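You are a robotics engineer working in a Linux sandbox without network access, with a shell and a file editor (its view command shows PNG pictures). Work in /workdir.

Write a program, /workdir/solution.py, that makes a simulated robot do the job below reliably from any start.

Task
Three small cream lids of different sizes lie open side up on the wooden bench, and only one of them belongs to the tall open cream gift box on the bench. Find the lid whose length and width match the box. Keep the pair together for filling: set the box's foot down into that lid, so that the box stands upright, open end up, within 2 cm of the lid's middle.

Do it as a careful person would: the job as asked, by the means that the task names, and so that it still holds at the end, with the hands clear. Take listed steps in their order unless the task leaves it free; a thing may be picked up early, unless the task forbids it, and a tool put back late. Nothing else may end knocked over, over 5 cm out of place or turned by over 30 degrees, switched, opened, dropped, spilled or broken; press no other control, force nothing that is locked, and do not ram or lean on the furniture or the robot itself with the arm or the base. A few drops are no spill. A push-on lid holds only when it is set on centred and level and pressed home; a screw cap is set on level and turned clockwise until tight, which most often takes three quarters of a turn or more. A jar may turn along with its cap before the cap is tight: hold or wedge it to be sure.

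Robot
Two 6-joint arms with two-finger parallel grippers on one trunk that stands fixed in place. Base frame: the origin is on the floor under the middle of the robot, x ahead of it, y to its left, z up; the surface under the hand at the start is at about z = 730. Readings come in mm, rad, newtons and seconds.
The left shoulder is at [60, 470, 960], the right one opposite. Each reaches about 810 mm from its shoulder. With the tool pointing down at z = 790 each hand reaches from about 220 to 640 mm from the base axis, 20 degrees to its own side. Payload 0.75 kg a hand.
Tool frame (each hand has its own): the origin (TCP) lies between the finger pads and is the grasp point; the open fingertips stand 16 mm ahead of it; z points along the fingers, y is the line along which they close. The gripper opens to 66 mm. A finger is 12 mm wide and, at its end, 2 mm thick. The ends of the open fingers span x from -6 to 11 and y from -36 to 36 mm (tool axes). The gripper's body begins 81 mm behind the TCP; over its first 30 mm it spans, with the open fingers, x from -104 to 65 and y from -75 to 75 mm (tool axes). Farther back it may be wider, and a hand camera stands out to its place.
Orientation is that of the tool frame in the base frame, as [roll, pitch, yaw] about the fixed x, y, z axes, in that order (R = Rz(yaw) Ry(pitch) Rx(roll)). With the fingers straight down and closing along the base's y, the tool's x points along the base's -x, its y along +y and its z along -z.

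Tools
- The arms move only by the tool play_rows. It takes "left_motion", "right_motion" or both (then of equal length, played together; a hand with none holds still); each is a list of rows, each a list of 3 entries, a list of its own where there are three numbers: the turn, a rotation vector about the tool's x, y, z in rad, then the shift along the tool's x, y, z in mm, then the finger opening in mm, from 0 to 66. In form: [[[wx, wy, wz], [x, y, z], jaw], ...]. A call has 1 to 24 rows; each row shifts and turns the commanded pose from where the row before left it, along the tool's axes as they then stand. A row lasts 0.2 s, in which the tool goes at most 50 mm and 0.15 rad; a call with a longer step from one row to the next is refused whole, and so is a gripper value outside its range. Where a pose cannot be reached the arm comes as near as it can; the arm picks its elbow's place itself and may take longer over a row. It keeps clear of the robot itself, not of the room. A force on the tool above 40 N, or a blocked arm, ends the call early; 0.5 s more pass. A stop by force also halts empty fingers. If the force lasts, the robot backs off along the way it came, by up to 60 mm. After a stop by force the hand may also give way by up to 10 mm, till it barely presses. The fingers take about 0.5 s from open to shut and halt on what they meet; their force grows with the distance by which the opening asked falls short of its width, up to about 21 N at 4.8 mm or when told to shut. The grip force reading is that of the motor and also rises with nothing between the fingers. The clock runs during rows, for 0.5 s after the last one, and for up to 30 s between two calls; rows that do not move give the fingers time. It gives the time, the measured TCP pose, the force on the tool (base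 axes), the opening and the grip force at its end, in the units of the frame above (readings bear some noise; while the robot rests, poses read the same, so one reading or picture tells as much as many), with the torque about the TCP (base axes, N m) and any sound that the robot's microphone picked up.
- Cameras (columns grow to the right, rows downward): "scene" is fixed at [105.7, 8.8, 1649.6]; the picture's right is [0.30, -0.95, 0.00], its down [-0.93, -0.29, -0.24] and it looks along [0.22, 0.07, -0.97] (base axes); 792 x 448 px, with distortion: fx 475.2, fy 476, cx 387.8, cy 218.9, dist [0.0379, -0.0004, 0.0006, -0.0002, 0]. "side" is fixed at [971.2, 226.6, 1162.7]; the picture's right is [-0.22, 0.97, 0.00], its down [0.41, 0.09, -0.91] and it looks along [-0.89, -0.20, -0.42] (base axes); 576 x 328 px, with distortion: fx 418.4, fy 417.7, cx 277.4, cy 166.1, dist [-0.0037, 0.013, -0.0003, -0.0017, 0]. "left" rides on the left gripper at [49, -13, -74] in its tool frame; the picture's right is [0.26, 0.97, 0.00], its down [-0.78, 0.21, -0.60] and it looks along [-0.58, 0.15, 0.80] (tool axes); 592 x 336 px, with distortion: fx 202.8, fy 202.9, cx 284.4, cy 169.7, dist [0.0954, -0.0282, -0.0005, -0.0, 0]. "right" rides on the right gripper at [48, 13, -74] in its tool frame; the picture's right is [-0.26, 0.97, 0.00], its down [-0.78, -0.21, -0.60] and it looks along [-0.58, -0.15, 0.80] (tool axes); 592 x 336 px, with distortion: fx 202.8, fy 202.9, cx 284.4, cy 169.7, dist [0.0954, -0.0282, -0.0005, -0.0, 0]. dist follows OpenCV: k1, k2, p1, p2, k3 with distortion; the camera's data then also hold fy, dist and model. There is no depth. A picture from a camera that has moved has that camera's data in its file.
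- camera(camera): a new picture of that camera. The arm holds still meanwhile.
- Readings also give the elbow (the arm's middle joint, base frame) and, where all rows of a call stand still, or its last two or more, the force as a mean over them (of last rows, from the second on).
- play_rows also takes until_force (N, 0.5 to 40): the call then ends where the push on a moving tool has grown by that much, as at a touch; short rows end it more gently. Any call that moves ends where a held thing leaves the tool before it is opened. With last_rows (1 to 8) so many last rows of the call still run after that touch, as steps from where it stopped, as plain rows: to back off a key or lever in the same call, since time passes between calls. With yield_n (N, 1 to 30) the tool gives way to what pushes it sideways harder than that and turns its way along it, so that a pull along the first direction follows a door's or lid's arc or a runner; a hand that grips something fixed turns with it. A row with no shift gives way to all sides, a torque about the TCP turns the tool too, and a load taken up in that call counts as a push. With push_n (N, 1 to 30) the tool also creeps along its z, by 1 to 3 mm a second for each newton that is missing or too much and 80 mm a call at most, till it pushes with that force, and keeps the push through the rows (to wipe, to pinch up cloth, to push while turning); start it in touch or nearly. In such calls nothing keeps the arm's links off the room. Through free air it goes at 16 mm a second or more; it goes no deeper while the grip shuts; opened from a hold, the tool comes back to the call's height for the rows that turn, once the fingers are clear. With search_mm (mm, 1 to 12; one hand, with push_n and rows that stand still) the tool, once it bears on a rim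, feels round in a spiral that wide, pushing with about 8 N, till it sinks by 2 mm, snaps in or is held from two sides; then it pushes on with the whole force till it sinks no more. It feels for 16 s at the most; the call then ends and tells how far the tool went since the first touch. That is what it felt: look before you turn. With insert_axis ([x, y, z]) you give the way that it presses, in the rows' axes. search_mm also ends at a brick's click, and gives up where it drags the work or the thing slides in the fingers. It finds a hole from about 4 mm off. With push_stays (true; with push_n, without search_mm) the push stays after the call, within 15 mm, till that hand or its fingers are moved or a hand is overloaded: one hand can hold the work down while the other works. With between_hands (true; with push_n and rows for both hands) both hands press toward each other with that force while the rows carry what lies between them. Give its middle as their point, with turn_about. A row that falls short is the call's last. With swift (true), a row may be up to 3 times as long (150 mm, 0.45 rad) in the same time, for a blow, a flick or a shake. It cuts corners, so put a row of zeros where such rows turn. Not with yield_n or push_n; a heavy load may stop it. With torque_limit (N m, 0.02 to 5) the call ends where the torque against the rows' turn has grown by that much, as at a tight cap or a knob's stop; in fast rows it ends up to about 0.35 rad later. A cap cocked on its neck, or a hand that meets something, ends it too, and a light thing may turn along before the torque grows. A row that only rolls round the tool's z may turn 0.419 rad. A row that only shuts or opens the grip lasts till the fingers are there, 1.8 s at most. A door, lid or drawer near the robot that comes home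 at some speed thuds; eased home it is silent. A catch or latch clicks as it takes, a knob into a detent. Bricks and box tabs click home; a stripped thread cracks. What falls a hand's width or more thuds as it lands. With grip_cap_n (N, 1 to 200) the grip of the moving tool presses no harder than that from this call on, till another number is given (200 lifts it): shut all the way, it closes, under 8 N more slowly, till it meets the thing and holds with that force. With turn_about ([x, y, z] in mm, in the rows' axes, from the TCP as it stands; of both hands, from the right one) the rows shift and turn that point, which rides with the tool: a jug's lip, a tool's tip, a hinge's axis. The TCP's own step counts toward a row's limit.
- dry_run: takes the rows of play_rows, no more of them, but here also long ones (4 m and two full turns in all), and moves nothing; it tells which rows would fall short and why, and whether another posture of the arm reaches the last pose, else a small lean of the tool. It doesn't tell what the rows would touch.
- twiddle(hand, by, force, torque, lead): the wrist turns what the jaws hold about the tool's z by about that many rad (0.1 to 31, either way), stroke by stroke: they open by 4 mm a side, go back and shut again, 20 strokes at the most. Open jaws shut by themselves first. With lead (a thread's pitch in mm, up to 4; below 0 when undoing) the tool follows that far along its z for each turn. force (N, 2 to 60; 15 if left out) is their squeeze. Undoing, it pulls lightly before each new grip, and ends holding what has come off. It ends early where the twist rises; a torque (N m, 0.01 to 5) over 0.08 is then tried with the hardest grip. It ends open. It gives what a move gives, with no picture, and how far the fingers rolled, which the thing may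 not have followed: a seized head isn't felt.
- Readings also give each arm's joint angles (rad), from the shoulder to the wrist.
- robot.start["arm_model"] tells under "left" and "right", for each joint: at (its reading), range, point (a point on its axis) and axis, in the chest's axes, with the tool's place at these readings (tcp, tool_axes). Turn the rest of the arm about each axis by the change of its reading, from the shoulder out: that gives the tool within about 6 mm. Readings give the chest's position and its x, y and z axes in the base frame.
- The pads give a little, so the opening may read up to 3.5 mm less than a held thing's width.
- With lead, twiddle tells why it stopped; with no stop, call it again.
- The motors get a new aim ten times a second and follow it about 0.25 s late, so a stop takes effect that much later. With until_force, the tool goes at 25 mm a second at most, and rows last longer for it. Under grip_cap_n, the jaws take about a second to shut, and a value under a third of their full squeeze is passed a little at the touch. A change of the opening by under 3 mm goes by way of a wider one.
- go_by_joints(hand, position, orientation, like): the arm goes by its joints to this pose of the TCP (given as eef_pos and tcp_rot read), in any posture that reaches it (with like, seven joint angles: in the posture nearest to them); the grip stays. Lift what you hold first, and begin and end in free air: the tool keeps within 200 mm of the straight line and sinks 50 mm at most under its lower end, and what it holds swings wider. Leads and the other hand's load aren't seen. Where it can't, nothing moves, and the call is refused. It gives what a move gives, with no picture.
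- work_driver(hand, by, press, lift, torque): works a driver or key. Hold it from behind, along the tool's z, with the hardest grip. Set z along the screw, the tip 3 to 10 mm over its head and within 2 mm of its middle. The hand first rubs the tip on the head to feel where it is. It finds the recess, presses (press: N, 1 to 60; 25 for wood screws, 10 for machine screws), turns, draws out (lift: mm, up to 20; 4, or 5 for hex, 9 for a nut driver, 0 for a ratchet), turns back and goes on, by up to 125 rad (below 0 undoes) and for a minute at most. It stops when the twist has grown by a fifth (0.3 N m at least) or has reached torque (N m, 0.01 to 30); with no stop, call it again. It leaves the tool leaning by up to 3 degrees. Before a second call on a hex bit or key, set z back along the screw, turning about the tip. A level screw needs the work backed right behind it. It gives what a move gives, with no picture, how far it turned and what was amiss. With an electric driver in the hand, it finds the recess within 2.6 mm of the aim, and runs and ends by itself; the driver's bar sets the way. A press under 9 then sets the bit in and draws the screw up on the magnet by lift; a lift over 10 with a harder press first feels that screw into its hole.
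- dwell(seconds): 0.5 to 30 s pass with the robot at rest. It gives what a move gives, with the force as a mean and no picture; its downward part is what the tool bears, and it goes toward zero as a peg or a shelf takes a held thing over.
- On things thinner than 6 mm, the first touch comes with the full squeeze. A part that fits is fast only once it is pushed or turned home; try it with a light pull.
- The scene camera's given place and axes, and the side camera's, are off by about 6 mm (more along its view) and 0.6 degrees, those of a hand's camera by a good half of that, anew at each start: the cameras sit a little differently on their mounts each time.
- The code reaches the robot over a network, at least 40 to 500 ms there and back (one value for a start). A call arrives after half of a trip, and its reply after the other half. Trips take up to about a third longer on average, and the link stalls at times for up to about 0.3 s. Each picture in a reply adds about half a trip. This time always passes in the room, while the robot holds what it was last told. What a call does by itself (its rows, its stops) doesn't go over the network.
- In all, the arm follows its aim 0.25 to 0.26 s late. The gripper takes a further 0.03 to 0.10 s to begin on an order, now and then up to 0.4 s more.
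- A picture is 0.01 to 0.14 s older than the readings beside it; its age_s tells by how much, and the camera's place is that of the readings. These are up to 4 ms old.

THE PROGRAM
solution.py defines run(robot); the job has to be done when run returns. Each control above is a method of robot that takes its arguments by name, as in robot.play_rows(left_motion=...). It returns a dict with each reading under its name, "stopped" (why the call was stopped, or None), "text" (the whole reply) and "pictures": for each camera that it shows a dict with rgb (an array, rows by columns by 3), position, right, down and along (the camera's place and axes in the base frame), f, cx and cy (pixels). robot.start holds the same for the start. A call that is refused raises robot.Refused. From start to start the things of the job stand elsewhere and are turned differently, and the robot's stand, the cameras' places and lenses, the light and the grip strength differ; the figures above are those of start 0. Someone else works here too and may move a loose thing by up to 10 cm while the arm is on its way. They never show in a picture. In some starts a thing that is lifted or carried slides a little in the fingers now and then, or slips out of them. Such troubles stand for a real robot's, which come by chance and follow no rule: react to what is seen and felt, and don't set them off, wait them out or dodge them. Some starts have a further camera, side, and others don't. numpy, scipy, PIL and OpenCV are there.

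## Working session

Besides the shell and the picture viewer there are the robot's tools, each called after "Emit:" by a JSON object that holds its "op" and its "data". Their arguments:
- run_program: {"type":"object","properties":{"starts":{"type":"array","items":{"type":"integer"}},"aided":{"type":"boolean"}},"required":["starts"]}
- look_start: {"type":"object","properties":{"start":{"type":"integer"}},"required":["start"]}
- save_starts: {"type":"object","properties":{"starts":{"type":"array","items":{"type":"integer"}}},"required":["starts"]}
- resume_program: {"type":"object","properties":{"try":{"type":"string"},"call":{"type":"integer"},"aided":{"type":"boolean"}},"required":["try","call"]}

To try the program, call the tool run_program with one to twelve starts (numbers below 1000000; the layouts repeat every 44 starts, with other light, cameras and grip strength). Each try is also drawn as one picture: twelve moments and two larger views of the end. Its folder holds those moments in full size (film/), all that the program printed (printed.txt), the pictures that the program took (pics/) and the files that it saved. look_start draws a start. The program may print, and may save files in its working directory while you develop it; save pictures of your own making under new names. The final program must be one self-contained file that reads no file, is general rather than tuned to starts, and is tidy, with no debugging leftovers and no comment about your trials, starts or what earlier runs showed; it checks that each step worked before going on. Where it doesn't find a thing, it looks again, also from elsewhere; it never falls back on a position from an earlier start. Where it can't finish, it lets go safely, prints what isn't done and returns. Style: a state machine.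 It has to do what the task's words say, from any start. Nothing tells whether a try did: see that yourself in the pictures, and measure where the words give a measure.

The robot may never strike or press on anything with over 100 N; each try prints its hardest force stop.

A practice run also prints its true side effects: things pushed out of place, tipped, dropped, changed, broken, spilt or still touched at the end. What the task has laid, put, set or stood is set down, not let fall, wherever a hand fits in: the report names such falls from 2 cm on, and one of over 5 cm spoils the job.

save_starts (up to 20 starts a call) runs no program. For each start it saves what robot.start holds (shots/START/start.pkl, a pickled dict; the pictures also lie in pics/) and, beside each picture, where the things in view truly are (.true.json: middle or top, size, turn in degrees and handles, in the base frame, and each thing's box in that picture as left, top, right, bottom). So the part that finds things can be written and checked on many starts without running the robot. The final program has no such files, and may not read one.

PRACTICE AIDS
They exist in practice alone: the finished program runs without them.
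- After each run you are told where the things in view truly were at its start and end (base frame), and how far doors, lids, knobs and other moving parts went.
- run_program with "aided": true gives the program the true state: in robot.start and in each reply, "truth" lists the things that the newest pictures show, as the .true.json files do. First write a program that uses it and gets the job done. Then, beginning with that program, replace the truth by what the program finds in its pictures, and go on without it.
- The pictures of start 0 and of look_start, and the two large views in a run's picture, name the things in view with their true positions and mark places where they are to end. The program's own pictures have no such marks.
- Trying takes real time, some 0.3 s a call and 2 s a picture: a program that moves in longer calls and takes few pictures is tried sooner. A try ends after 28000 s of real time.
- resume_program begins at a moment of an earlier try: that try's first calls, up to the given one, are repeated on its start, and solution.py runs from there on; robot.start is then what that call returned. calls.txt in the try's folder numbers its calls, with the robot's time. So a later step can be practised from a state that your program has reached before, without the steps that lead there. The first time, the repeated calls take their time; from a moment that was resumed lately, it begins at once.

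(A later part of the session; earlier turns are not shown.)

```bash
cd /workdir && ls && wc -l src/* && cat build.sh
```

```text
__pycache__
build.sh
common.py
dbg.py
devtail.py
edit.py
ev.py
ev2.py
inject.json
jl.py
kin.py
lag.py
pics
reach.py
runs
shots
show.py
slides.py
sm.sh
solution.py
src
src_011
src_012
src_015
src_019
src_024
src_026
start0
stops.py
t16.py
t_104.py
t_c.py
t_det.py
t_fit.py
t_fuse.py
t_fv.py
t_held.py
t_id.py
t_insp.py
t_insp2.py
t_lo.py
t_lo2.py
t_look.py
t_one.py
t_pair.py
t_plan.py
t_rob.py
t_seam.py
t_sw.py
t_sw2.py
t_tip.py
t_tip2.py
v
zoom.py
   96 src/a_head.py
  118 src/b_vision.py
  223 src/c_fit.py
  227 src/d_arm.py
  154 src/e_plan.py
  365 src/f_job.py
 1183 total
#!/bin/bash
cd /workdir; cat src/*.py > solution.py; [ "$1" = final ] || cat devtail.py >> solution.py; python3 -c "import ast;ast.parse(open('solution.py').read())"
```

```bash
cd /workdir && cat src/a_head.py src/b_vision.py
```

```text
"""Stand the tall gift box in the lid that matches it.

The box and the lids are found by their cream rims. One hand carries the box,
the camera of the other hand watches its foot, and the foot goes into the lid
corner first. Lengths are in mm, angles in rad, poses are 4 x 4 matrices.
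"""
from collections import Counter, namedtuple
from contextlib import suppress
from itertools import product

import cv2
import numpy as np
from scipy.spatial.transform import Rotation

BENCH_Z = 730.0
BOX = np.array([89.0, 44.0, 113.0])     # the gift box: length, width, height
LID_EXCESS = 6.0                        # a lid is this much longer and wider than its box
LID = np.array([BOX[0] + LID_EXCESS, BOX[1] + LID_EXCESS, 22.0])
BOARD = 2.0                             # thickness of the card
UP = np.array([0.0, 0.0, 1.0])
DEG = np.pi / 180
inv = np.linalg.inv
norm = np.linalg.norm


# ------------------------------------------------------------------ geometry

def rot(vector):
    return Rotation.from_rotvec(vector).as_matrix()


def rotvec(matrix):
    return Rotation.from_matrix(matrix).as_rotvec()


def rx(a):
    return np.array([[1, 0, 0], [0, np.cos(a), -np.sin(a)], [0, np.sin(a), np.cos(a)]])


def ry(a):
    return np.array([[np.cos(a), 0, np.sin(a)], [0, 1, 0], [-np.sin(a), 0, np.cos(a)]])


def rz(a):
    return np.array([[np.cos(a), -np.sin(a), 0], [np.sin(a), np.cos(a), 0], [0, 0, 1]])


def unit(v):
    return v / (norm(v, axis=-1, keepdims=True) + 1e-12)


def frame(rotation=np.eye(3), position=(0, 0, 0)):
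    pose = np.eye(4)
    pose[:3, :3], pose[:3, 3] = rotation, position
    return pose


def shift(x, y, z):
    return frame(position=(x, y, z))


def apply(pose, points):
    return np.asarray(points, float) @ pose[:3, :3].T + pose[:3, 3]


def turn_about(pivot, rotation):
    return frame(rotation, pivot - rotation @ pivot)


def on_bench(x, y, yaw):
    return frame(rz(yaw), (x, y, BENCH_Z))


def yaw_of(pose):
    return np.arctan2(pose[1, 0], pose[0, 0])


def tilt_of(pose):
    return np.arccos(np.clip(pose[2, 2], -1, 1))


def gap(a, b):
    """Distance and angle between two poses."""
    return norm(a[:3, 3] - b[:3, 3]), norm(rotvec(a[:3, :3].T @ b[:3, :3]))


def blend(a, b, t):
    turn = rotvec(a[:3, :3].T @ b[:3, :3])
    return frame(a[:3, :3] @ rot(t * turn), (1 - t) * a[:3, 3] + t * b[:3, 3])


def facing_like(pose, other):
    """Of the two poses that a half turn makes alike, the one nearer to `other`."""
    return pose if pose[:3, 0] @ other[:3, 0] >= 0 else pose @ frame(rz(np.pi))


# -------------------------------------------------------------------- vision

class View:
    """A picture with its camera."""

    def __init__(self, picture):
        axes = np.column_stack([picture[k] for k in ("right", "down", "along")])
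        self.pose = frame(rot(rotvec(axes)), picture["position"])
        self.focal = np.array([picture["f"], picture.get("fy", picture["f"])])
        self.centre = np.array([picture["cx"], picture["cy"]])
        self.dist = picture.get("dist", np.zeros(5))
        self.rgb = np.asarray(picture["rgb"], np.float32) + 15
        self.size = np.array(self.rgb.shape[1::-1])
        self.black = 0.36 * np.percentile(self.rgb[..., 0], 85)     # the robot is darker than this

    @property
    def eye(self):
        return self.pose[:3, 3]

    def project(self, points):
        """Pixels of base-frame points; those out of the lens's field get negative ones."""
        p = (points - self.eye) @ self.pose[:3, :3]
        depth = np.maximum(p[..., 2], 1e-3)
        x, y = p[..., 0] / depth, p[..., 1] / depth
        k1, k2, p1, p2, k3 = self.dist
        r2 = x * x + y * y
        radial = 1 + r2 * (k1 + r2 * (k2 + r2 * k3))
        xy = np.stack([x * radial + 2 * p1 * x * y + p2 * (r2 + 2 * x * x),
                       y * radial + p1 * (r2 + 2 * y * y) + 2 * p2 * x * y], -1)
        return np.where(r2[..., None] < 3.2, xy * self.focal + self.centre, -99.0)

    def shows(self, pixels, margin=0):
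        return np.all((pixels >= margin) & (pixels <= self.size - 1 - margin), axis=-1)

    def sample(self, pixels):
        return cv2.remap(self.rgb, pixels.astype(np.float32), None, cv2.INTER_LINEAR,
                         borderMode=cv2.BORDER_REPLICATE)


# A rectangular rim, as it would be if it lay at the height of a lid's rim.
Rim = namedtuple("Rim", "middle yaw length width score shade")
MAP_STEP, MAP_REACH, MAP_MIDDLE = 1.5, 450.0, np.array([470.0, 0.0])


def map_points(turn, cells):
    """Base-frame points of cells (column, row) of a map of the bench that is turned by `turn`."""
    xy = (cells * MAP_STEP - MAP_REACH) @ rz(turn)[:2, :2].T + MAP_MIDDLE
    return np.concatenate([xy, np.full(xy.shape[:-1] + (1,), BENCH_Z + LID[2])], -1)


def ridges(brightness, span):
    """How clearly (0 to 1) a thin bright line runs along the row through each cell."""
    smooth = cv2.blur(brightness, (5, 1))
    rise, fall = (smooth - np.roll(smooth, s, 0) for s in (span, -span))
    strength = 0.25 * np.maximum(rise, fall).clip(0, 0.3) + np.minimum(rise, fall).clip(-0.05)
    return cv2.dilate(np.clip((strength - 0.02) / 0.1, 0, 1), np.ones((3, 1)))


def rectangles(along, across, arm=12, smallest=16, largest=115):
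    """Rectangles (score, left, top, right, bottom) whose four sides lie on ridges."""
    def corners(sx, sy):
        a = cv2.blur(along, (arm, 1), anchor=(0 if sx > 0 else arm - 1, 0))
        b = cv2.blur(across, (1, arm), anchor=(0, 0 if sy > 0 else arm - 1))
        both = cv2.GaussianBlur(a * b, (0, 0), 0.8)
        return np.argwhere((both > 0.15) & (both == cv2.dilate(both, np.ones((5, 5)))))[:, ::-1]

    rows, columns = np.cumsum(along, 1), np.cumsum(across, 0)
    found = []
    for sy in (1, -1):
        first, second = corners(1, sy), corners(-1, -sy)
        span = (second[None] - first[:, None]) * (1, sy)
        i, j = np.nonzero(np.all((span >= smallest) & (span <= largest), -1))
        (x0, y0), (x1, y1) = np.minimum(first[i], second[j]).T, np.maximum(first[i], second[j]).T
        sides = np.array([(rows[y, x1] - rows[y, x0]) / (x1 - x0) for y in (y0, y1)]
                         + [(columns[y1, x] - columns[y0, x]) / (y1 - y0) for x in (x0, x1)])
        score = 0.7 * sides.mean(0) + 0.3 * sides.min(0)
        found += [r for r in zip(score, x0, y0, x1, y1) if r[0] > 0.45]
    return found


def find_rims(view):
    """The rims in a picture that have grey card inside and wood around them."""
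    n = int(2 * MAP_REACH / MAP_STEP)
    cells = np.stack(np.meshgrid(np.arange(n), np.arange(n)), -1).astype(float)
    flat = np.log(view.sample(view.project(map_points(0, cells))))
    pixel = (view.eye[2] - BENCH_Z) / view.focal[0]
    span = int(np.clip(round(1.8 * pixel / MAP_STEP), 2, 4))
    found = []
    for turn in np.arange(0, 90, 2.5) * DEG:
        matrix = cv2.getRotationMatrix2D((n / 2, n / 2), turn / DEG, 1)
        image = cv2.warpAffine(flat, matrix, (n, n), borderMode=cv2.BORDER_REPLICATE)
        bright, warmth = image[..., 1].copy(), image[..., 0] - image[..., 2]
        for score, x0, y0, x1, y1 in rectangles(ridges(bright, span), ridges(bright.T, span).T):
            if min(x0, y0) < 10:
                continue
            inside = np.s_[y0 + 3:y1 - 2, x0 + 3:x1 - 2]
            around = np.s_[y0 - 10:y1 + 11, x0 - 10:x1 + 11]
            if np.percentile(warmth[around], 80) - np.percentile(warmth[inside], 85) < 0.15:
                continue
            rim = np.median(bright[[y0, y1], x0:x1])
            size = np.array([x1 - x0, y1 - y0]) * MAP_STEP + BOARD
            middle = map_points(turn, np.array([x0 + x1, y0 + y1]) / 2)[:2]
            found.append(Rim(middle, turn + (size[1] > size[0]) * np.pi / 2, size.max(), size.min(),
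                             score, rim - np.percentile(bright[inside], 35)))
    rims = []
    for rim in sorted(found, key=lambda r: -r.score):
        if all(norm(rim.middle - r.middle) + abs(rim.length - r.length) / 2 > 12 for r in rims):
            rims.append(rim)
    return rims


def raised(view, rim, height):
    """The pose and the length and width of a thing of this height that has this rim."""
    scale = (view.eye[2] - BENCH_Z - height) / (view.eye[2] - BENCH_Z - LID[2])
    middle = view.eye[:2] + scale * (rim.middle - view.eye[:2])
    return on_bench(*middle, rim.yaw), scale * np.array([rim.length, rim.width])
```

```bash
cd /workdir && cat src/c_fit.py src/d_arm.py
```

```text
# The pose of an open box, how much of its visible outline the picture bears
# out (0 to 1), on how many short pieces of edge, and the pose's 6 x 6 covariance.
Fit = namedtuple("Fit", "pose support pieces covariance")
PIECE = 7.0     # length in pixels of a piece of edge
FROM_AFAR = (6, 4, 3, 2, 1.5)   # how many pixels to search for edges, round by round
GRAIN = 0.7     # edges are placed in pixels, or in steps of so many mm where those are greater


def merit(fit):
    return fit.support * np.sqrt(fit.pieces)


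def hidden_by(pose, size, eye, points, margin=2.0):
    """Which points lie in or behind a box, seen from `eye`."""
    start = apply(inv(pose), eye) - (0, 0, size[2] / 2)
    way = (points - eye) @ pose[:3, :3] + 1e-9
    low, high = (-size / 2 - margin - start) / way, (size / 2 + margin - start) / way
    enter, leave = np.minimum(low, high).max(1), np.maximum(low, high).min(1)
    return (enter < leave) & (enter < 1) & (leave > 0)


def outline(view, size, pose, blocker=None):
    """Visible pieces of an open box's edges.

    Gives their middles in the box's frame, their normals in the picture (on the
    rim, towards the opening) and their widths in pixels (0 for a plain edge).
    """
    eye = apply(inv(pose), view.eye)
    feet = np.array([[1, -1, 0], [1, 1, 0], [-1, 1, 0], [-1, -1, 0]]) * size / 2
    normals = np.array([[1, 0, 0], [0, 1, 0], [-1, 0, 0], [0, -1, 0]])
    facing = [unit(eye - (feet[i] + feet[(i + 1) % 4]) / 2) @ normals[i] for i in range(4)]
    top, edges = size[2] * UP, []
    for i in range(4):
        a, b, inward = feet[i], feet[(i + 1) % 4], -normals[i] * BOARD / 2
        if eye[2] > size[2]:
            edges.append((a + top + inward, b + top + inward, inward))
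        elif facing[i] > 0:
            edges.append((a + top, b + top, 0 * UP))
        if facing[i] > 0.08:
            edges.append((a, b, 0 * UP))
        if max(facing[i], facing[i - 1]) > 0.08:
            edges.append((a, a + top, 0 * UP))
    pieces = [np.zeros((0, 9))]
    for a, b, inward in edges:
        ends = view.project(apply(pose, [a, b]))
        count = int(np.clip(norm(ends[1] - ends[0]) / PIECE - 0.4, 0, 24))
        for t in (np.arange(count) + 0.7) / (count + 0.4):
            pieces.append([np.r_[a + t * (b - a), unit(b - a), inward]])
    points, way, inward = np.split(np.concatenate(pieces), 3, axis=1)
    pixels = view.project(apply(pose, points))
    across = unit(view.project(apply(pose, points + way)) - pixels)[:, ::-1] * (1, -1)
    width = 2 * np.sum((view.project(apply(pose, points + inward)) - pixels) * across, 1)
    across[width < 0] *= -1
    width = np.where(abs(width) > 0.5, abs(width), 0)
    seen = view.shows(pixels, 5)
    if blocker is not None:
        seen &= ~hidden_by(*blocker, view.eye, apply(pose, points))
    return points[seen], across[seen], width[seen]


def grain_at(view, points):
    return np.maximum(GRAIN * view.focal[0] / norm(points - view.eye, axis=1), 1)


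def edge_offsets(view, pixels, across, width, grain, reach):
    """How many grains along its normal the picture has each piece, how clearly, and if it is unhidden."""
    steps = np.arange(-reach, reach + 0.01, 0.25)
    along = across[:, ::-1] * (1, -1)

    def colours(side):
        line = pixels[:, None] + (steps * grain[:, None] + side[:, None])[..., None] * across[:, None]
        return np.mean([view.sample(line + t * along[:, None]) for t in np.arange(-3, 4)], 0)

    half = np.maximum(width / 2, 0.7)
    outer, outer_rim, inner_rim, inner = (colours(s) for s in
                                          (-half - 0.7, 0.7 - half, half - 0.7, half + 0.7))
    level = (outer + outer_rim + inner_rim + inner).mean(1, keepdims=True) / 4
    rise, fall = (outer_rim - outer) / level, (inner_rim - inner) / level
    rim = rise @ (0, 0.7, 0.3) + fall @ (0.7, 0.6, -0.3)
    # From close by the card's seams show as thin lines; only a true edge also parts what lies farther off.
    changes = np.array([inner - outer, colours(2.5 * grain - 1.1) - colours(1.1 - 2.5 * grain)]) / level
    near, far = np.hypot(changes[..., 1], 1.5 * (changes[..., 0] - changes[..., 2]))
    step = near * np.minimum(2 * far / (near + 1e-6), 1) ** 2
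    lit = np.where(width[:, None] > 0, outer_rim[..., 0], np.minimum(outer, inner)[..., 0]) > view.black
    strength = np.where(width[:, None] > 0, rim, 0.6 * step)
    peak = np.zeros_like(lit)
    peak[:, 1:-1] = (strength[:, 1:-1] >= strength[:, :-2]) & (strength[:, 1:-1] > strength[:, 2:])
    merit = peak * lit * np.sqrt(strength.clip(0, 0.3)) * np.exp(-0.5 * (steps / reach) ** 2)
    rows, best = np.arange(len(pixels)), merit.argmax(1).clip(1, len(steps) - 2)
    before, at, after = (strength[rows, best + k] for k in (-1, 0, 1))
    offset = steps[best] + np.clip(0.125 * (before - after) / (before - 2 * at + after - 1e-9), -0.2, 0.2)
    clarity = np.clip((at - 0.015) / 0.05, 0, 1) * (merit.max(1) > 0)
    return offset, clarity, lit[:, len(steps) // 2] | (clarity > 0)


def fit_box(view, size, guess, pivot, spread, blocker=None, start=None, reaches=(4, 3, 2, 1.5)):
    """Fits an open box to the picture's edges, beginning at `start`.

    `spread` tells how far it may differ from `guess`: three turns about `pivot`, three shifts.
    """
    def pose_at(x):
        return shift(*x[3:]) @ turn_about(pivot, rot(x[:3])) @ guess

    change = (guess if start is None else start) @ inv(guess)
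    x = np.r_[rotvec(change[:3, :3]), apply(change, pivot) - pivot]
    prior = np.diag(1 / np.asarray(spread, float) ** 2)
    for reach in reaches:
        points, across, width = outline(view, size, pose_at(x), blocker)
        if len(points) < 8:
            return Fit(guess, 0.0, 0, inv(prior))
        pixels = view.project(apply(pose_at(x), points))
        grain = grain_at(view, apply(pose_at(x), points))
        offset, clarity, unhidden = edge_offsets(view, pixels, across, width, grain, reach)

        def miss(y):
            return np.sum((view.project(apply(pose_at(y), points)) - pixels) * across, 1) / grain - offset

        slope = np.column_stack([(miss(x + 1e-4 * e) + offset) / 1e-4 for e in np.eye(6)])
        for scale in (reach / 2, reach / 3, reach / 4):
            residual = miss(x)
            weight = clarity / (1 + (residual / scale) ** 2) ** 2 / 0.3 ** 2
            normal = slope.T @ (weight[:, None] * slope) + prior
            x = x - np.linalg.solve(normal, slope.T @ (weight * residual) + prior @ x)
    matched = np.sum(clarity * np.exp(-0.5 * (miss(x) / 0.6) ** 2))
    return Fit(pose_at(x), matched / max(unhidden.sum(), 1), matched, inv(normal))


def collar_clarity(view, box):
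    """How clearly (0 to 1) an edge crosses the box's near walls where the rim of a lid round its foot would."""
    collar = box @ shift(0, 0, LID[2])
    points, across, width = outline(view, LID, collar)
    level = points[:, 2] == 0
    if level.sum() < 3:
        return 0.0
    points = apply(collar, points[level])
    _, clarity, unhidden = edge_offsets(view, view.project(points), across[level], width[level],
                                        grain_at(view, points), 5)
    return clarity.sum() / max(unhidden.sum(), 1)


def edge_maps(view):
    """For eight directions of the normal: how clearly (0 to 1) there is an edge near each pixel."""
    log = np.log(cv2.GaussianBlur(view.rgb, (0, 0), 0.7))
    image = np.dstack([log[..., 1], 1.5 * (log[..., 0] - log[..., 2])])
    lit = cv2.dilate(view.rgb[..., 0], np.ones((3, 3))) > view.black
    x, y = np.meshgrid(np.arange(-5, 6), np.arange(-5, 6))
    maps = []
    for angle in np.arange(8) * np.pi / 8:
        n, t = x * np.cos(angle) + y * np.sin(angle), y * np.cos(angle) - x * np.sin(angle)
        kernel = n * np.exp(-n ** 2 / 1.2 - t ** 2 / 12)
        maps.append(norm(cv2.filter2D(image, -1, kernel / np.sum(kernel * n)), axis=-1))
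    maps = np.array(maps)
    maps = np.clip((maps - 0.3 * maps.max(0) - 0.008) / 0.03, 0, 1) * lit
    return np.array([cv2.GaussianBlur(m, (0, 0), 1.0) for m in maps])


def search_box(view, size, guess, pivot, spread, blocker=None, sweep=9 * DEG):
    """As fit_box, for a box that may show up to `sweep` off the guessed line of sight."""
    points, across, _ = outline(view, size, guess, blocker)
    if len(points) < 8:
        return Fit(guess, 0.0, 0, np.diag(np.square(spread)))
    maps = edge_maps(view)
    direction = np.round(np.arctan2(across[:, 1], across[:, 0]) / (np.pi / 8)).astype(int) % 8
    middle = apply(guess, points.mean(0))
    sight = unit(middle - view.eye)
    sideways = unit(np.cross(sight, view.pose[:3, 1]))
    angles = np.arange(-sweep, sweep, 1.5 / view.focal[0])
    grid = np.array(list(product(angles, angles)))
    swings = rot(grid @ np.array([sideways, np.cross(sight, sideways)]))
    trials = []
    for roll, nearer in product(np.array([-5, 0, 5]) * DEG, (-0.06, 0, 0.06)):
        pose = shift(*nearer * (view.eye - middle)) @ turn_about(middle, rot(roll * sight)) @ guess
        rays = apply(pose, points) - view.eye
        pixels = view.project(rays @ swings.transpose(0, 2, 1) + view.eye)
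        u, v = np.round(pixels).clip(0, view.size - 1).astype(int).transpose(2, 0, 1)
        score = (maps[direction, v, u] * view.shows(pixels)).mean(1)
        score = score.reshape(len(angles), -1).astype(np.float32)
        for i in np.flatnonzero(score == cv2.dilate(score, np.ones((5, 5)))):
            trials.append((score.flat[i], i, pose))
    trials.sort(key=lambda trial: -trial[0])
    fits = [fit_box(view, size, guess, pivot, spread, blocker, turn_about(view.eye, swings[i]) @ pose, FROM_AFAR)
            for _, i, pose in trials[:10]]
    fits += [fit_box(view, size, guess, pivot, spread, blocker, fit.pose, (10,) + FROM_AFAR)
             for fit in sorted(fits, key=merit)[-3:]]
    return max(fits, key=merit)


def search_held(view, guess, spread):
    """As fit_box, in the tool's frame, for a box that may have slid and turned between the pads."""
    def fit(start, reaches):
        return fit_box(view, BOX, guess, np.zeros(3), spread, None, start, reaches)

    stayed = fit(guess, FROM_AFAR)
    if stayed.support > 0.68:
        return stayed
    starts = [frame(ry(turn * DEG)) @ guess @ shift(0, 0, -drop)
              for turn, drop in product(range(-20, 21, 5), range(-3, 25, 3))]
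    rough = sorted((fit(start, (20, 12, 7, 4)) for start in starts), key=merit, reverse=True)
    return max([stayed] + [fit(result.pose, (4, 3, 2, 1.5)) for result in rough[:8]], key=merit)


# A fingertip's outline in the tool frame, from the finger's inner face, and the
# shifts by which a hand's camera may sit off its given place.
FINGER = np.array([[13.9, 13.4, -9.6], [9.3, 0, 16.1], [-0.8, 0, 15.6], [-8.0, 1.3, -9.6]])
MOUNT_SHIFTS = np.array(list(product(np.arange(-11, 11.1, 1.0), repeat=3)))


def finger_votes(view, tool, opening):
    """For each shift of the camera: how well the fingertips' dark outline then fits the picture."""
    votes = np.zeros(len(MOUNT_SHIFTS))
    for side in (1, -1):
        corners = (FINGER + (0, opening / 2, 0)) * (1, side, 1)
        pixels = view.project(apply(tool, corners))
        for i in range(3):
            outward = unit(pixels[i + 1] - pixels[i])[::-1] * (1, -1)
            outward *= np.sign(outward @ (pixels[i] - pixels.mean(0)))
            edge = np.linspace(corners[i], corners[i + 1], 9)[1:-1]
            edge = view.project(apply(tool, edge - MOUNT_SHIFTS[:, None]))
            inside, outside, beyond = (view.sample(edge + d * outward)[..., 0] for d in (-1.2, 1.2, 3))
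            votes += np.mean((outside - inside) / (beyond + 10) * (inside < 1.3 * view.black), 1)
    return votes


# ---------------------------------------------------------------------- arms

UPPER_ARM, FOREARM, HAND = 306.0, 300.0, 200.0
TOOL_AXES = np.array([[0.0, 0, 1], [0, 1, 0], [-1, 0, 0]])
# Joints: base, shoulder (from upright), elbow (from straight), forearm roll, wrist bend, hand roll.
JOINT_LOW = np.array([-3.05, -1.6, 0.0, -3.05, 0.15, -3.05])
JOINT_HIGH = np.array([3.05, 1.417, 2.9, 3.05, 2.19, 3.05])
# How far a joint's aim has to lead it while its angle grows or shrinks, with the arm stretched out.
LEAD_GROWING = np.array([1, 9, 10, 2, 1, 2]) / 1000
LEAD_SHRINKING = np.array([-1, -35, -6, -2, -8, -2]) / 1000
SHOULDER = {"left": np.array([60.0, 470, 960]), "right": np.array([60.0, -470, 960])}
PARKED = np.array([0.0, -0.35, 1.9, 0, 1.5, 0])
STRAIGHT = 0.65          # with the elbow bent less, friction can read as a great force along the arm
OPEN, AJAR = 66.0, 8.0
GRIP_FORCE = 11.0       # N; the full squeeze would crush the box
# Balls (x, y, z, radius in the tool frame) that enclose a hand with open fingers.
HAND_BALLS = np.array([[0, 36, 2, 15], [0, -36, 2, 15], [0, 46, -32, 24], [0, -46, -32, 24],
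                       [0, 56, -68, 30], [0, -56, -68, 30], [0, 66, -105, 36], [0, -66, -105, 36],
                       [0, 0, -110, 45], [0, 0, -160, 45], [-84, 0, -104, 42], [-42, 0, -125, 35],
                       [49, 0, -78, 30]], float)


def tool_pose(side, q):
    upper = rz(q[0]) @ ry(q[1] - np.pi / 2)
    fore = upper @ ry(q[2])
    hand = fore @ rx(q[3]) @ ry(q[4]) @ rx(q[5])
    return frame(hand @ TOOL_AXES,
                 SHOULDER[side] + UPPER_ARM * upper[:, 0] + FOREARM * fore[:, 0] + HAND * hand[:, 0])


def wrist_from_shoulder(side, pose):
    return pose[:3, 3] - HAND * pose[:3, 2] - SHOULDER[side]


def joints_for(side, pose):
    """Joint angles (elbow up) for a pose; the arm is all but straight where that is too far."""
    w = wrist_from_shoulder(side, pose)
    elbow = np.arccos(np.clip((w @ w - UPPER_ARM ** 2 - FOREARM ** 2) / (2 * UPPER_ARM * FOREARM), -1, 0.985))
    base = np.arctan2(w[1], w[0])
    shoulder = (np.arctan2(np.hypot(w[0], w[1]), w[2])
                - np.arctan2(FOREARM * np.sin(elbow), UPPER_ARM + FOREARM * np.cos(elbow)))
    m = (rz(base) @ ry(shoulder + elbow - np.pi / 2)).T @ pose[:3, :3] @ TOOL_AXES.T
    return np.array([base, shoulder, elbow, np.arctan2(m[1, 0], -m[2, 0]),
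                     np.arccos(np.clip(m[0, 0], -1, 1)), np.arctan2(m[0, 1], m[0, 2])])


def raised_shoulder(q):
    return q - (0, 0.2, 0, 0, 0, 0)


def leeway(side, poses):
    """About how many mm the arm stays from its limits along these poses; below 0 it fails."""
    q = np.array([joints_for(side, pose) for pose in poses])
    reach = UPPER_ARM + FOREARM - max(norm(wrist_from_shoulder(side, pose)) for pose in poses)
    return min(reach, 150 * np.min(q - JOINT_LOW), 250 * np.min(JOINT_HIGH - q))


def arm_balls(side, q):
    pose = tool_pose(side, q)
    elbow = SHOULDER[side] + UPPER_ARM * (rz(q[0]) @ ry(q[1]))[:, 2]
    links = np.linspace(elbow, pose[:3, 3] - HAND * pose[:3, 2], 7)
    return np.r_[np.c_[apply(pose, HAND_BALLS[:, :3]), HAND_BALLS[:, 3]], np.c_[links, np.full(7, 45.0)]]


def box_balls(pose):
    return np.c_[apply(pose, list(product((-25, 25), (0,), (15, 55, 95)))), np.full(6, 34.0)]


def clearance(a, b):
    return np.min(norm(a[:, None, :3] - b[None, :, :3], axis=-1) - a[:, None, 3] - b[None, :, 3])


def lowest(balls):
    return np.min(balls[:, 2] - balls[:, 3])


def line(a, b, step=20.0):
    """Poses along the straight way from a to b, without a."""
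    distance, angle = gap(a, b)
    count = int(np.ceil(max(distance, 250 * angle, 1e-6) / step))
    return [blend(a, b, t) for t in np.arange(1, count + 1) / count]


class Interrupted(Exception):
    """The robot ended a move early."""


class Arm:
    """One arm. Poses given to it are true ones: it allows for what its readings are known to be off."""

    def __init__(self, robot, side, both):
        self.robot, self.side, self.both = robot, side, both
        self.take(robot.start)
        self.aim = self.read
        self.jaw = OPEN
        self.error = np.eye(4)      # of the readings: a turn about the tool's origin and a shift
        self.trim = np.zeros(6)
        self.growing = np.ones(6, bool)
        self.mount = inv(self.read) @ View(robot.start["pictures"][side]).pose
        self.mount_votes = -0.002 * np.sum(MOUNT_SHIFTS ** 2, 1)

    def take(self, reply):
        self.read = frame(Rotation.from_euler("xyz", reply[self.side + "_tcp_rot"]).as_matrix(),
                          reply[self.side + "_eef_pos"])
        self.width = reply[self.side + "_grip_width"]

    @property
    def pose(self):
        return frame(self.error[:3, :3] @ self.read[:3, :3], self.read[:3, 3] + self.error[:3, 3])

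    @property
    def joints(self):
        return joints_for(self.side, self.read)

    def as_read(self, pose):
        return frame(self.error[:3, :3].T @ pose[:3, :3], pose[:3, 3] - self.error[:3, 3])

    def joints_at(self, pose):
        return joints_for(self.side, self.as_read(pose))

    def correct(self, change):
        """Takes note that the hand truly is at `change` @ its supposed pose."""
        true = change @ self.pose
        self.error = frame(true[:3, :3] @ self.read[:3, :3].T, true[:3, 3] - self.read[:3, 3])

    def look(self, at_fingers=False):
        """A picture from the hand's camera; the open fingers in it can tell how that sits on the hand."""
        view = View(self.robot.camera(camera=self.side)["pictures"][self.side])
        self.read = view.pose @ inv(self.mount)
        if at_fingers:
            self.mount_votes += finger_votes(view, self.read, self.width)
        view.pose = self.pose @ shift(*MOUNT_SHIFTS[self.mount_votes.argmax()]) @ self.mount
        return view

    def play(self, aims, **options):
        """Sends aims for the tool, one row each. Raises Interrupted if the robot stops early."""
        steps = [a for pair in zip([self.aim] + aims, aims) for a in line(*pair, step=35.0)]
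        for first in range(0, len(steps), 24):
            rows, aim = [], self.aim
            for goal in steps[first:first + 24]:
                step, aim = inv(aim) @ goal, goal
                rows.append([rotvec(step[:3, :3]).tolist(), step[:3, 3].tolist(), float(self.jaw)])
            reply = self.robot.play_rows(**{self.side + "_motion": rows}, **options)
            self.take(reply)
            self.aim = aim
            if reply["stopped"]:
                self.aim_anew(reply)
                raise Interrupted(f"the {self.side} arm stopped: {reply['stopped']}")

    def aim_anew(self, reply):
        """After a stop it is unknown where the aims are: sets both to where the tools are."""
        for side in self.both:
            with suppress(self.robot.Refused):
                reply = self.robot.go_by_joints(hand=side, position=reply[side + "_eef_pos"],
                                                orientation=reply[side + "_tcp_rot"],
                                                like=reply[side + "_joint angles"])
        for arm in self.both.values():
            arm.take(reply)
            arm.aim, arm.trim = arm.read, np.zeros(6)

    def follow(self, path, tries=4):
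        """Follows joint angles, aiming each joint ahead by what its friction holds it back."""
        aims, last = [], self.joints
        for q in path:
            moves = abs(q - last) > 0.004
            self.growing, last = np.where(moves, q > last, self.growing), np.where(moves, q, last)
            shrinking = LEAD_SHRINKING.copy()
            shrinking[1] *= norm(wrist_from_shoulder(self.side, tool_pose(self.side, q))[:2]) / 540
            aims.append(tool_pose(self.side, q + self.trim + np.where(self.growing, LEAD_GROWING, shrinking)))
        try:
            self.play(aims)
        except Interrupted as stop:
            if tries == 1 or "force" not in str(stop) or self.joints[2] > STRAIGHT:
                raise
            self.follow(path[np.argmin(norm(path - self.joints, axis=1)):], tries - 1)

    def swing(self, goal):
        """Goes to joint angles, all joints together."""
        count = int(np.ceil(abs(goal - self.joints).max() / 0.06)) + 1
        self.trim = np.zeros(6)
        self.follow(np.linspace(self.joints, goal, count + 1)[1:])

    def glide(self, *goals, step=20.0):
        """Goes in straight lines through the goals, `step` mm a row."""
        goals = [self.as_read(goal) for goal in goals]
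        poses = [p for pair in zip([self.read] + goals, goals) for p in line(*pair, step)]
        self.follow([joints_for(self.side, pose) for pose in poses])

    def take_up(self, target, share):
        """Aims beyond by a share of what the soft joints have left of the way to the target."""
        self.trim = np.clip(self.trim + share * (target - self.joints), -0.03, 0.03)

    def settle(self, goal, tolerance=2.0, step=20.0):
        """Glides to the goal and corrects until the readings agree with it."""
        self.glide(goal, step=step)
        target = self.joints_at(goal)
        for _ in range(4):
            distance, angle = gap(self.pose, goal)
            if max(distance, 100 * angle) < tolerance:
                break
            self.take_up(target, 0.5)
            self.follow([target])

    def ease(self, goals, point, step, free=False):
        """Takes a point that rides with the tool along straight lines, never raising the shoulder.

        The shoulder sticks when it turns back, so the tool rather tips outward about the point.
        With `free` nothing is touched on the way, and what is left of it goes into the trim.
        """
        goals = [pose @ shift(*point) for pose in [self.read] + [self.as_read(goal) for goal in goals]]
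        path = [self.joints]
        for pose in (p for pair in zip(goals, goals[1:]) for p in line(*pair, step)):
            axis = unit(np.cross(UP, pose[:3, 3] - SHOULDER[self.side]))
            for tip in np.arange(0, 4, 0.1) * DEG:
                q = joints_for(self.side, turn_about(pose[:3, 3], rot(tip * axis)) @ pose @ shift(*-point))
                if q[1] >= path[-1][1]:
                    break
            path.append(q)
        self.follow(path[1:])
        if free:
            self.take_up(path[-1], 0.5)

    def grip(self, opening):
        self.jaw = opening
        self.play([self.aim] * 4, grip_cap_n=GRIP_FORCE)
```

```bash
cd /workdir && cat src/e_plan.py
```

```text
# ------------------------------------------------------------------ planning

# tool: the tool's pose in the box's frame. way_in: whence the tool comes, in the same frame.
Grasp = namedtuple("Grasp", "tool way_in opening width cost")
CARRY_HEIGHT = 52.0         # of the box's foot above the bench
ROLL, PITCH = 19 * DEG, 11 * DEG     # the box's tilt as its first corner goes in
INSET = 10.0                # how far from the lid's walls that corner goes in
HOVER, ENTRY = -30.0, 7.5   # its depth under the lid's rim while it is measured, and as it goes in
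# From there on: depth, distance from the walls (below 0 it drags the lid into line) and share of the tilt.
SEATING = ((8, -2, 0.95), (9, -6, 0.6), (13, -9, 0.25), (20, -10, 0.05), (25, -10, 0))
# Rolls and pans (degrees) of the watching camera in which its own fingers hide little of the box.
FRAMINGS = [(0, 0), (15, 0), (-15, 0), *product((80, -80, 110, -110), (0, 25, -25))]


def leaning(towards, lean, position):
    """A tool that points down, leaning towards a level direction, with its camera underneath."""
    z = towards * np.sin(lean) - UP * np.cos(lean)
    x = -towards * np.cos(lean) - UP * np.sin(lean)
    return frame(np.column_stack([x, np.cross(z, x), z]), position)


def all_grasps():
    """Across the box's width, leaning along it; or pinching an end wall, leaning across."""
    grasps = []
    for degrees, offset in product((-15, 0, 10, 20, 30, 40, 50, 60), (0, 12, 24)):
        tool = leaning(np.array([1.0, 0, 0]), degrees * DEG, (-offset, 0, BOX[2] - 32))
        grasps.append(Grasp(tool, unit(UP - tool[:3, 2]), OPEN, BOX[1], (degrees / 30) ** 2 + (offset / 14) ** 2))
    for degrees, side in product((10, 15, 20, 25, 30), (1.0, -1.0)):
        position = ((BOARD - BOX[0]) / 2, 6.5 * side, BOX[2] - min(26 - 0.6 * degrees, 14))
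        tool = leaning(np.array([0, side, 0]), degrees * DEG, position)
        grasps.append(Grasp(tool, unit(UP - tool[:3, 2]), 36.0, BOARD, 3 + (degrees / 20) ** 2))
    return grasps


def hold_depth(tool):
    """How far the fingertips reach down over the box's rim."""
    return BOX[2] - apply(tool, (0, 0, 16))[2]


def backed_off(grasp, distance):
    """The tool's pose in the box's frame when the fingertips are this far above the rim."""
    return shift(*grasp.way_in * (hold_depth(grasp.tool) + distance) / grasp.way_in[2]) @ grasp.tool


def foot_corner(corner):
    return np.r_[corner * BOX[:2] / 2, 0]


def entry_pose(corner, depth, inset=INSET, tilt=1.0):
    """The box's pose in the lid's frame, with this corner of its foot lowest, `depth` under the rim."""
    place = np.r_[corner * (LID[:2] / 2 - BOARD - inset), LID[2] - depth]
    return frame(ry(tilt * corner[0] * PITCH) @ rx(-tilt * corner[1] * ROLL), place) @ shift(*-foot_corner(corner))


def lifted(pose):
    return shift(0, 0, CARRY_HEIGHT) @ pose


def best_corner(side, tool, lid):
    """The leeway for putting the box in, and the corner to lead with: one from which the shoulder sinks."""
    options = []
    for corner in map(np.array, product((1, -1), repeat=2)):
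        poses = [lid @ entry_pose(corner, *stage) @ tool for stage in ((HOVER,), (ENTRY,), SEATING[-1])]
        sinking = joints_for(side, poses[2])[1] - joints_for(side, poses[1])[1]
        options.append((min(leeway(side, poses), 600 * sinking), corner))
    return max(options, key=lambda option: option[0])


def carry_leeway(side, tool, start, end):
    poses = [pose @ tool for pose in [lifted(start)] + line(lifted(start), lifted(end), 60.0) + [end]]
    rolls = np.array([joints_for(side, pose) for pose in poses])[:, [3, 5]]
    return leeway(side, poses) if abs(np.diff(rolls, axis=0)).max() < 1.2 else -1.0


def tightness(room):
    return np.inf if room < 5 else (max(45 - room, 0) / 15) ** 2


def plan_transfer(box, goal):
    """The cheapest (cost, side, grasp, box pose, goal pose) to take the box to the goal in one go."""
    best = (np.inf, None, None, None, None)
    half_turns = (np.eye(4), frame(rz(np.pi)))
    for side, grasp, first, second in product(SHOULDER, all_grasps(), half_turns, half_turns):
        start, end = box @ first, goal @ second
        room = leeway(side, [start @ grasp.tool, start @ backed_off(grasp, 20),
                             end @ grasp.tool, end @ backed_off(grasp, 10)])
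        if grasp.cost + tightness(room) >= best[0]:
            continue
        room = min(room, carry_leeway(side, grasp.tool, start, end), best_corner(side, grasp.tool, end)[0])
        rolls = [joints_for(side, pose @ grasp.tool)[5] for pose in (start, end)]
        cost = grasp.cost + tightness(room) + 0.2 * np.sum(np.square(rolls))
        if cost < best[0]:
            best = (cost, side, grasp, start, end)
    return best


def camera_pose(target, azimuth, elevation, distance, roll=0.0, pan=0.0):
    """A hand camera's pose with the target in the upper half of the picture, clear of the fingers."""
    outward = np.array([np.cos(azimuth), np.sin(azimuth), 0])
    sight = -outward * np.cos(elevation) - UP * np.sin(elevation)
    right = unit(np.cross(UP, sight))
    axes = np.column_stack([right, np.cross(sight, right), sight]) @ rz(roll) @ ry(pan) @ rx(-20 * DEG)
    return frame(axes, target - distance * sight)


def lookout(side, mount, target):
    """Joint angles from which a hand's camera looks down on a part of the bench."""
    x, y, _ = SHOULDER[side] - target
    return joints_for(side, camera_pose(target, np.arctan2(y, x), 55 * DEG, 550) @ inv(mount))


def swing_is_clear(side, start, goal, obstacles, floor):
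    for q in np.linspace(start, goal, 14)[1:]:
        balls = arm_balls(side, q)
        if lowest(balls) < floor or clearance(balls, obstacles) < 20:
            return False
    return True


def hidden_share(eye, points, balls):
    """The share of the points that the balls hide from the eye."""
    rays, centres = points - eye, balls[:, :3] - eye
    along = np.clip(unit(rays) @ centres.T, 0, norm(rays, axis=1)[:, None])
    return np.mean(np.any(norm(along[..., None] * unit(rays)[:, None] - centres, axis=-1) < balls[:, 3], 1))


def plan_watch(side, start, mount, lid, holder_balls, sights):
    """Joint angles and an opening with which a hand's camera sees the lid and the box over it, or None.

    It prefers a line of sight that differs from the given ones. The box shows between the open
    fingers, or, with the camera on its side, above the shut ones.
    """
    target = apply(lid, (0, 0, 30))
    points = apply(lid, list(product((-45, 45), (-22, 22), (0, 22, 55, 90))))
    obstacles = np.r_[holder_balls, box_balls(lid), box_balls(lifted(lid))]
    options = []
    for place in product(np.arange(36) * 10 * DEG, np.array([25, 35, 45, 55]) * DEG,
                         (170, 195, 220, 250, 280, 320, 370, 420)):
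        azimuth, elevation, distance = place
        eye = camera_pose(target, *place)[:3, 3]
        alike = [unit(target - eye) @ sight for sight in sights]
        if norm(eye - SHOULDER[side]) < 730 and max(alike, default=0) < 0.92:
            skew = abs((azimuth - yaw_of(lid)) % (np.pi / 2) - np.pi / 4) / (np.pi / 4)
            cost = (distance / 50 + 2 * skew ** 3 + abs(elevation / DEG - 35) / 20
                    + 8 * hidden_share(eye, points, holder_balls)
                    + 24 * sum(max(cosine - 0.5, 0) ** 2 for cosine in alike))
            options += [(cost + 0.4 * (roll != 0) + 0.3 * (pan != 0), place, roll, pan) for roll, pan in FRAMINGS]
    for _, place, roll, pan in sorted(options):
        pose = camera_pose(target, *place, roll * DEG, pan * DEG) @ inv(mount)
        q = joints_for(side, pose)
        if (leeway(side, [pose]) > 20 and clearance(arm_balls(side, q), obstacles) > 35
                and all(swing_is_clear(side, other, q, obstacles, BENCH_Z + 70) for other in (start, PARKED))):
            return q, (OPEN if abs(roll) < 45 else AJAR)
    return None
```

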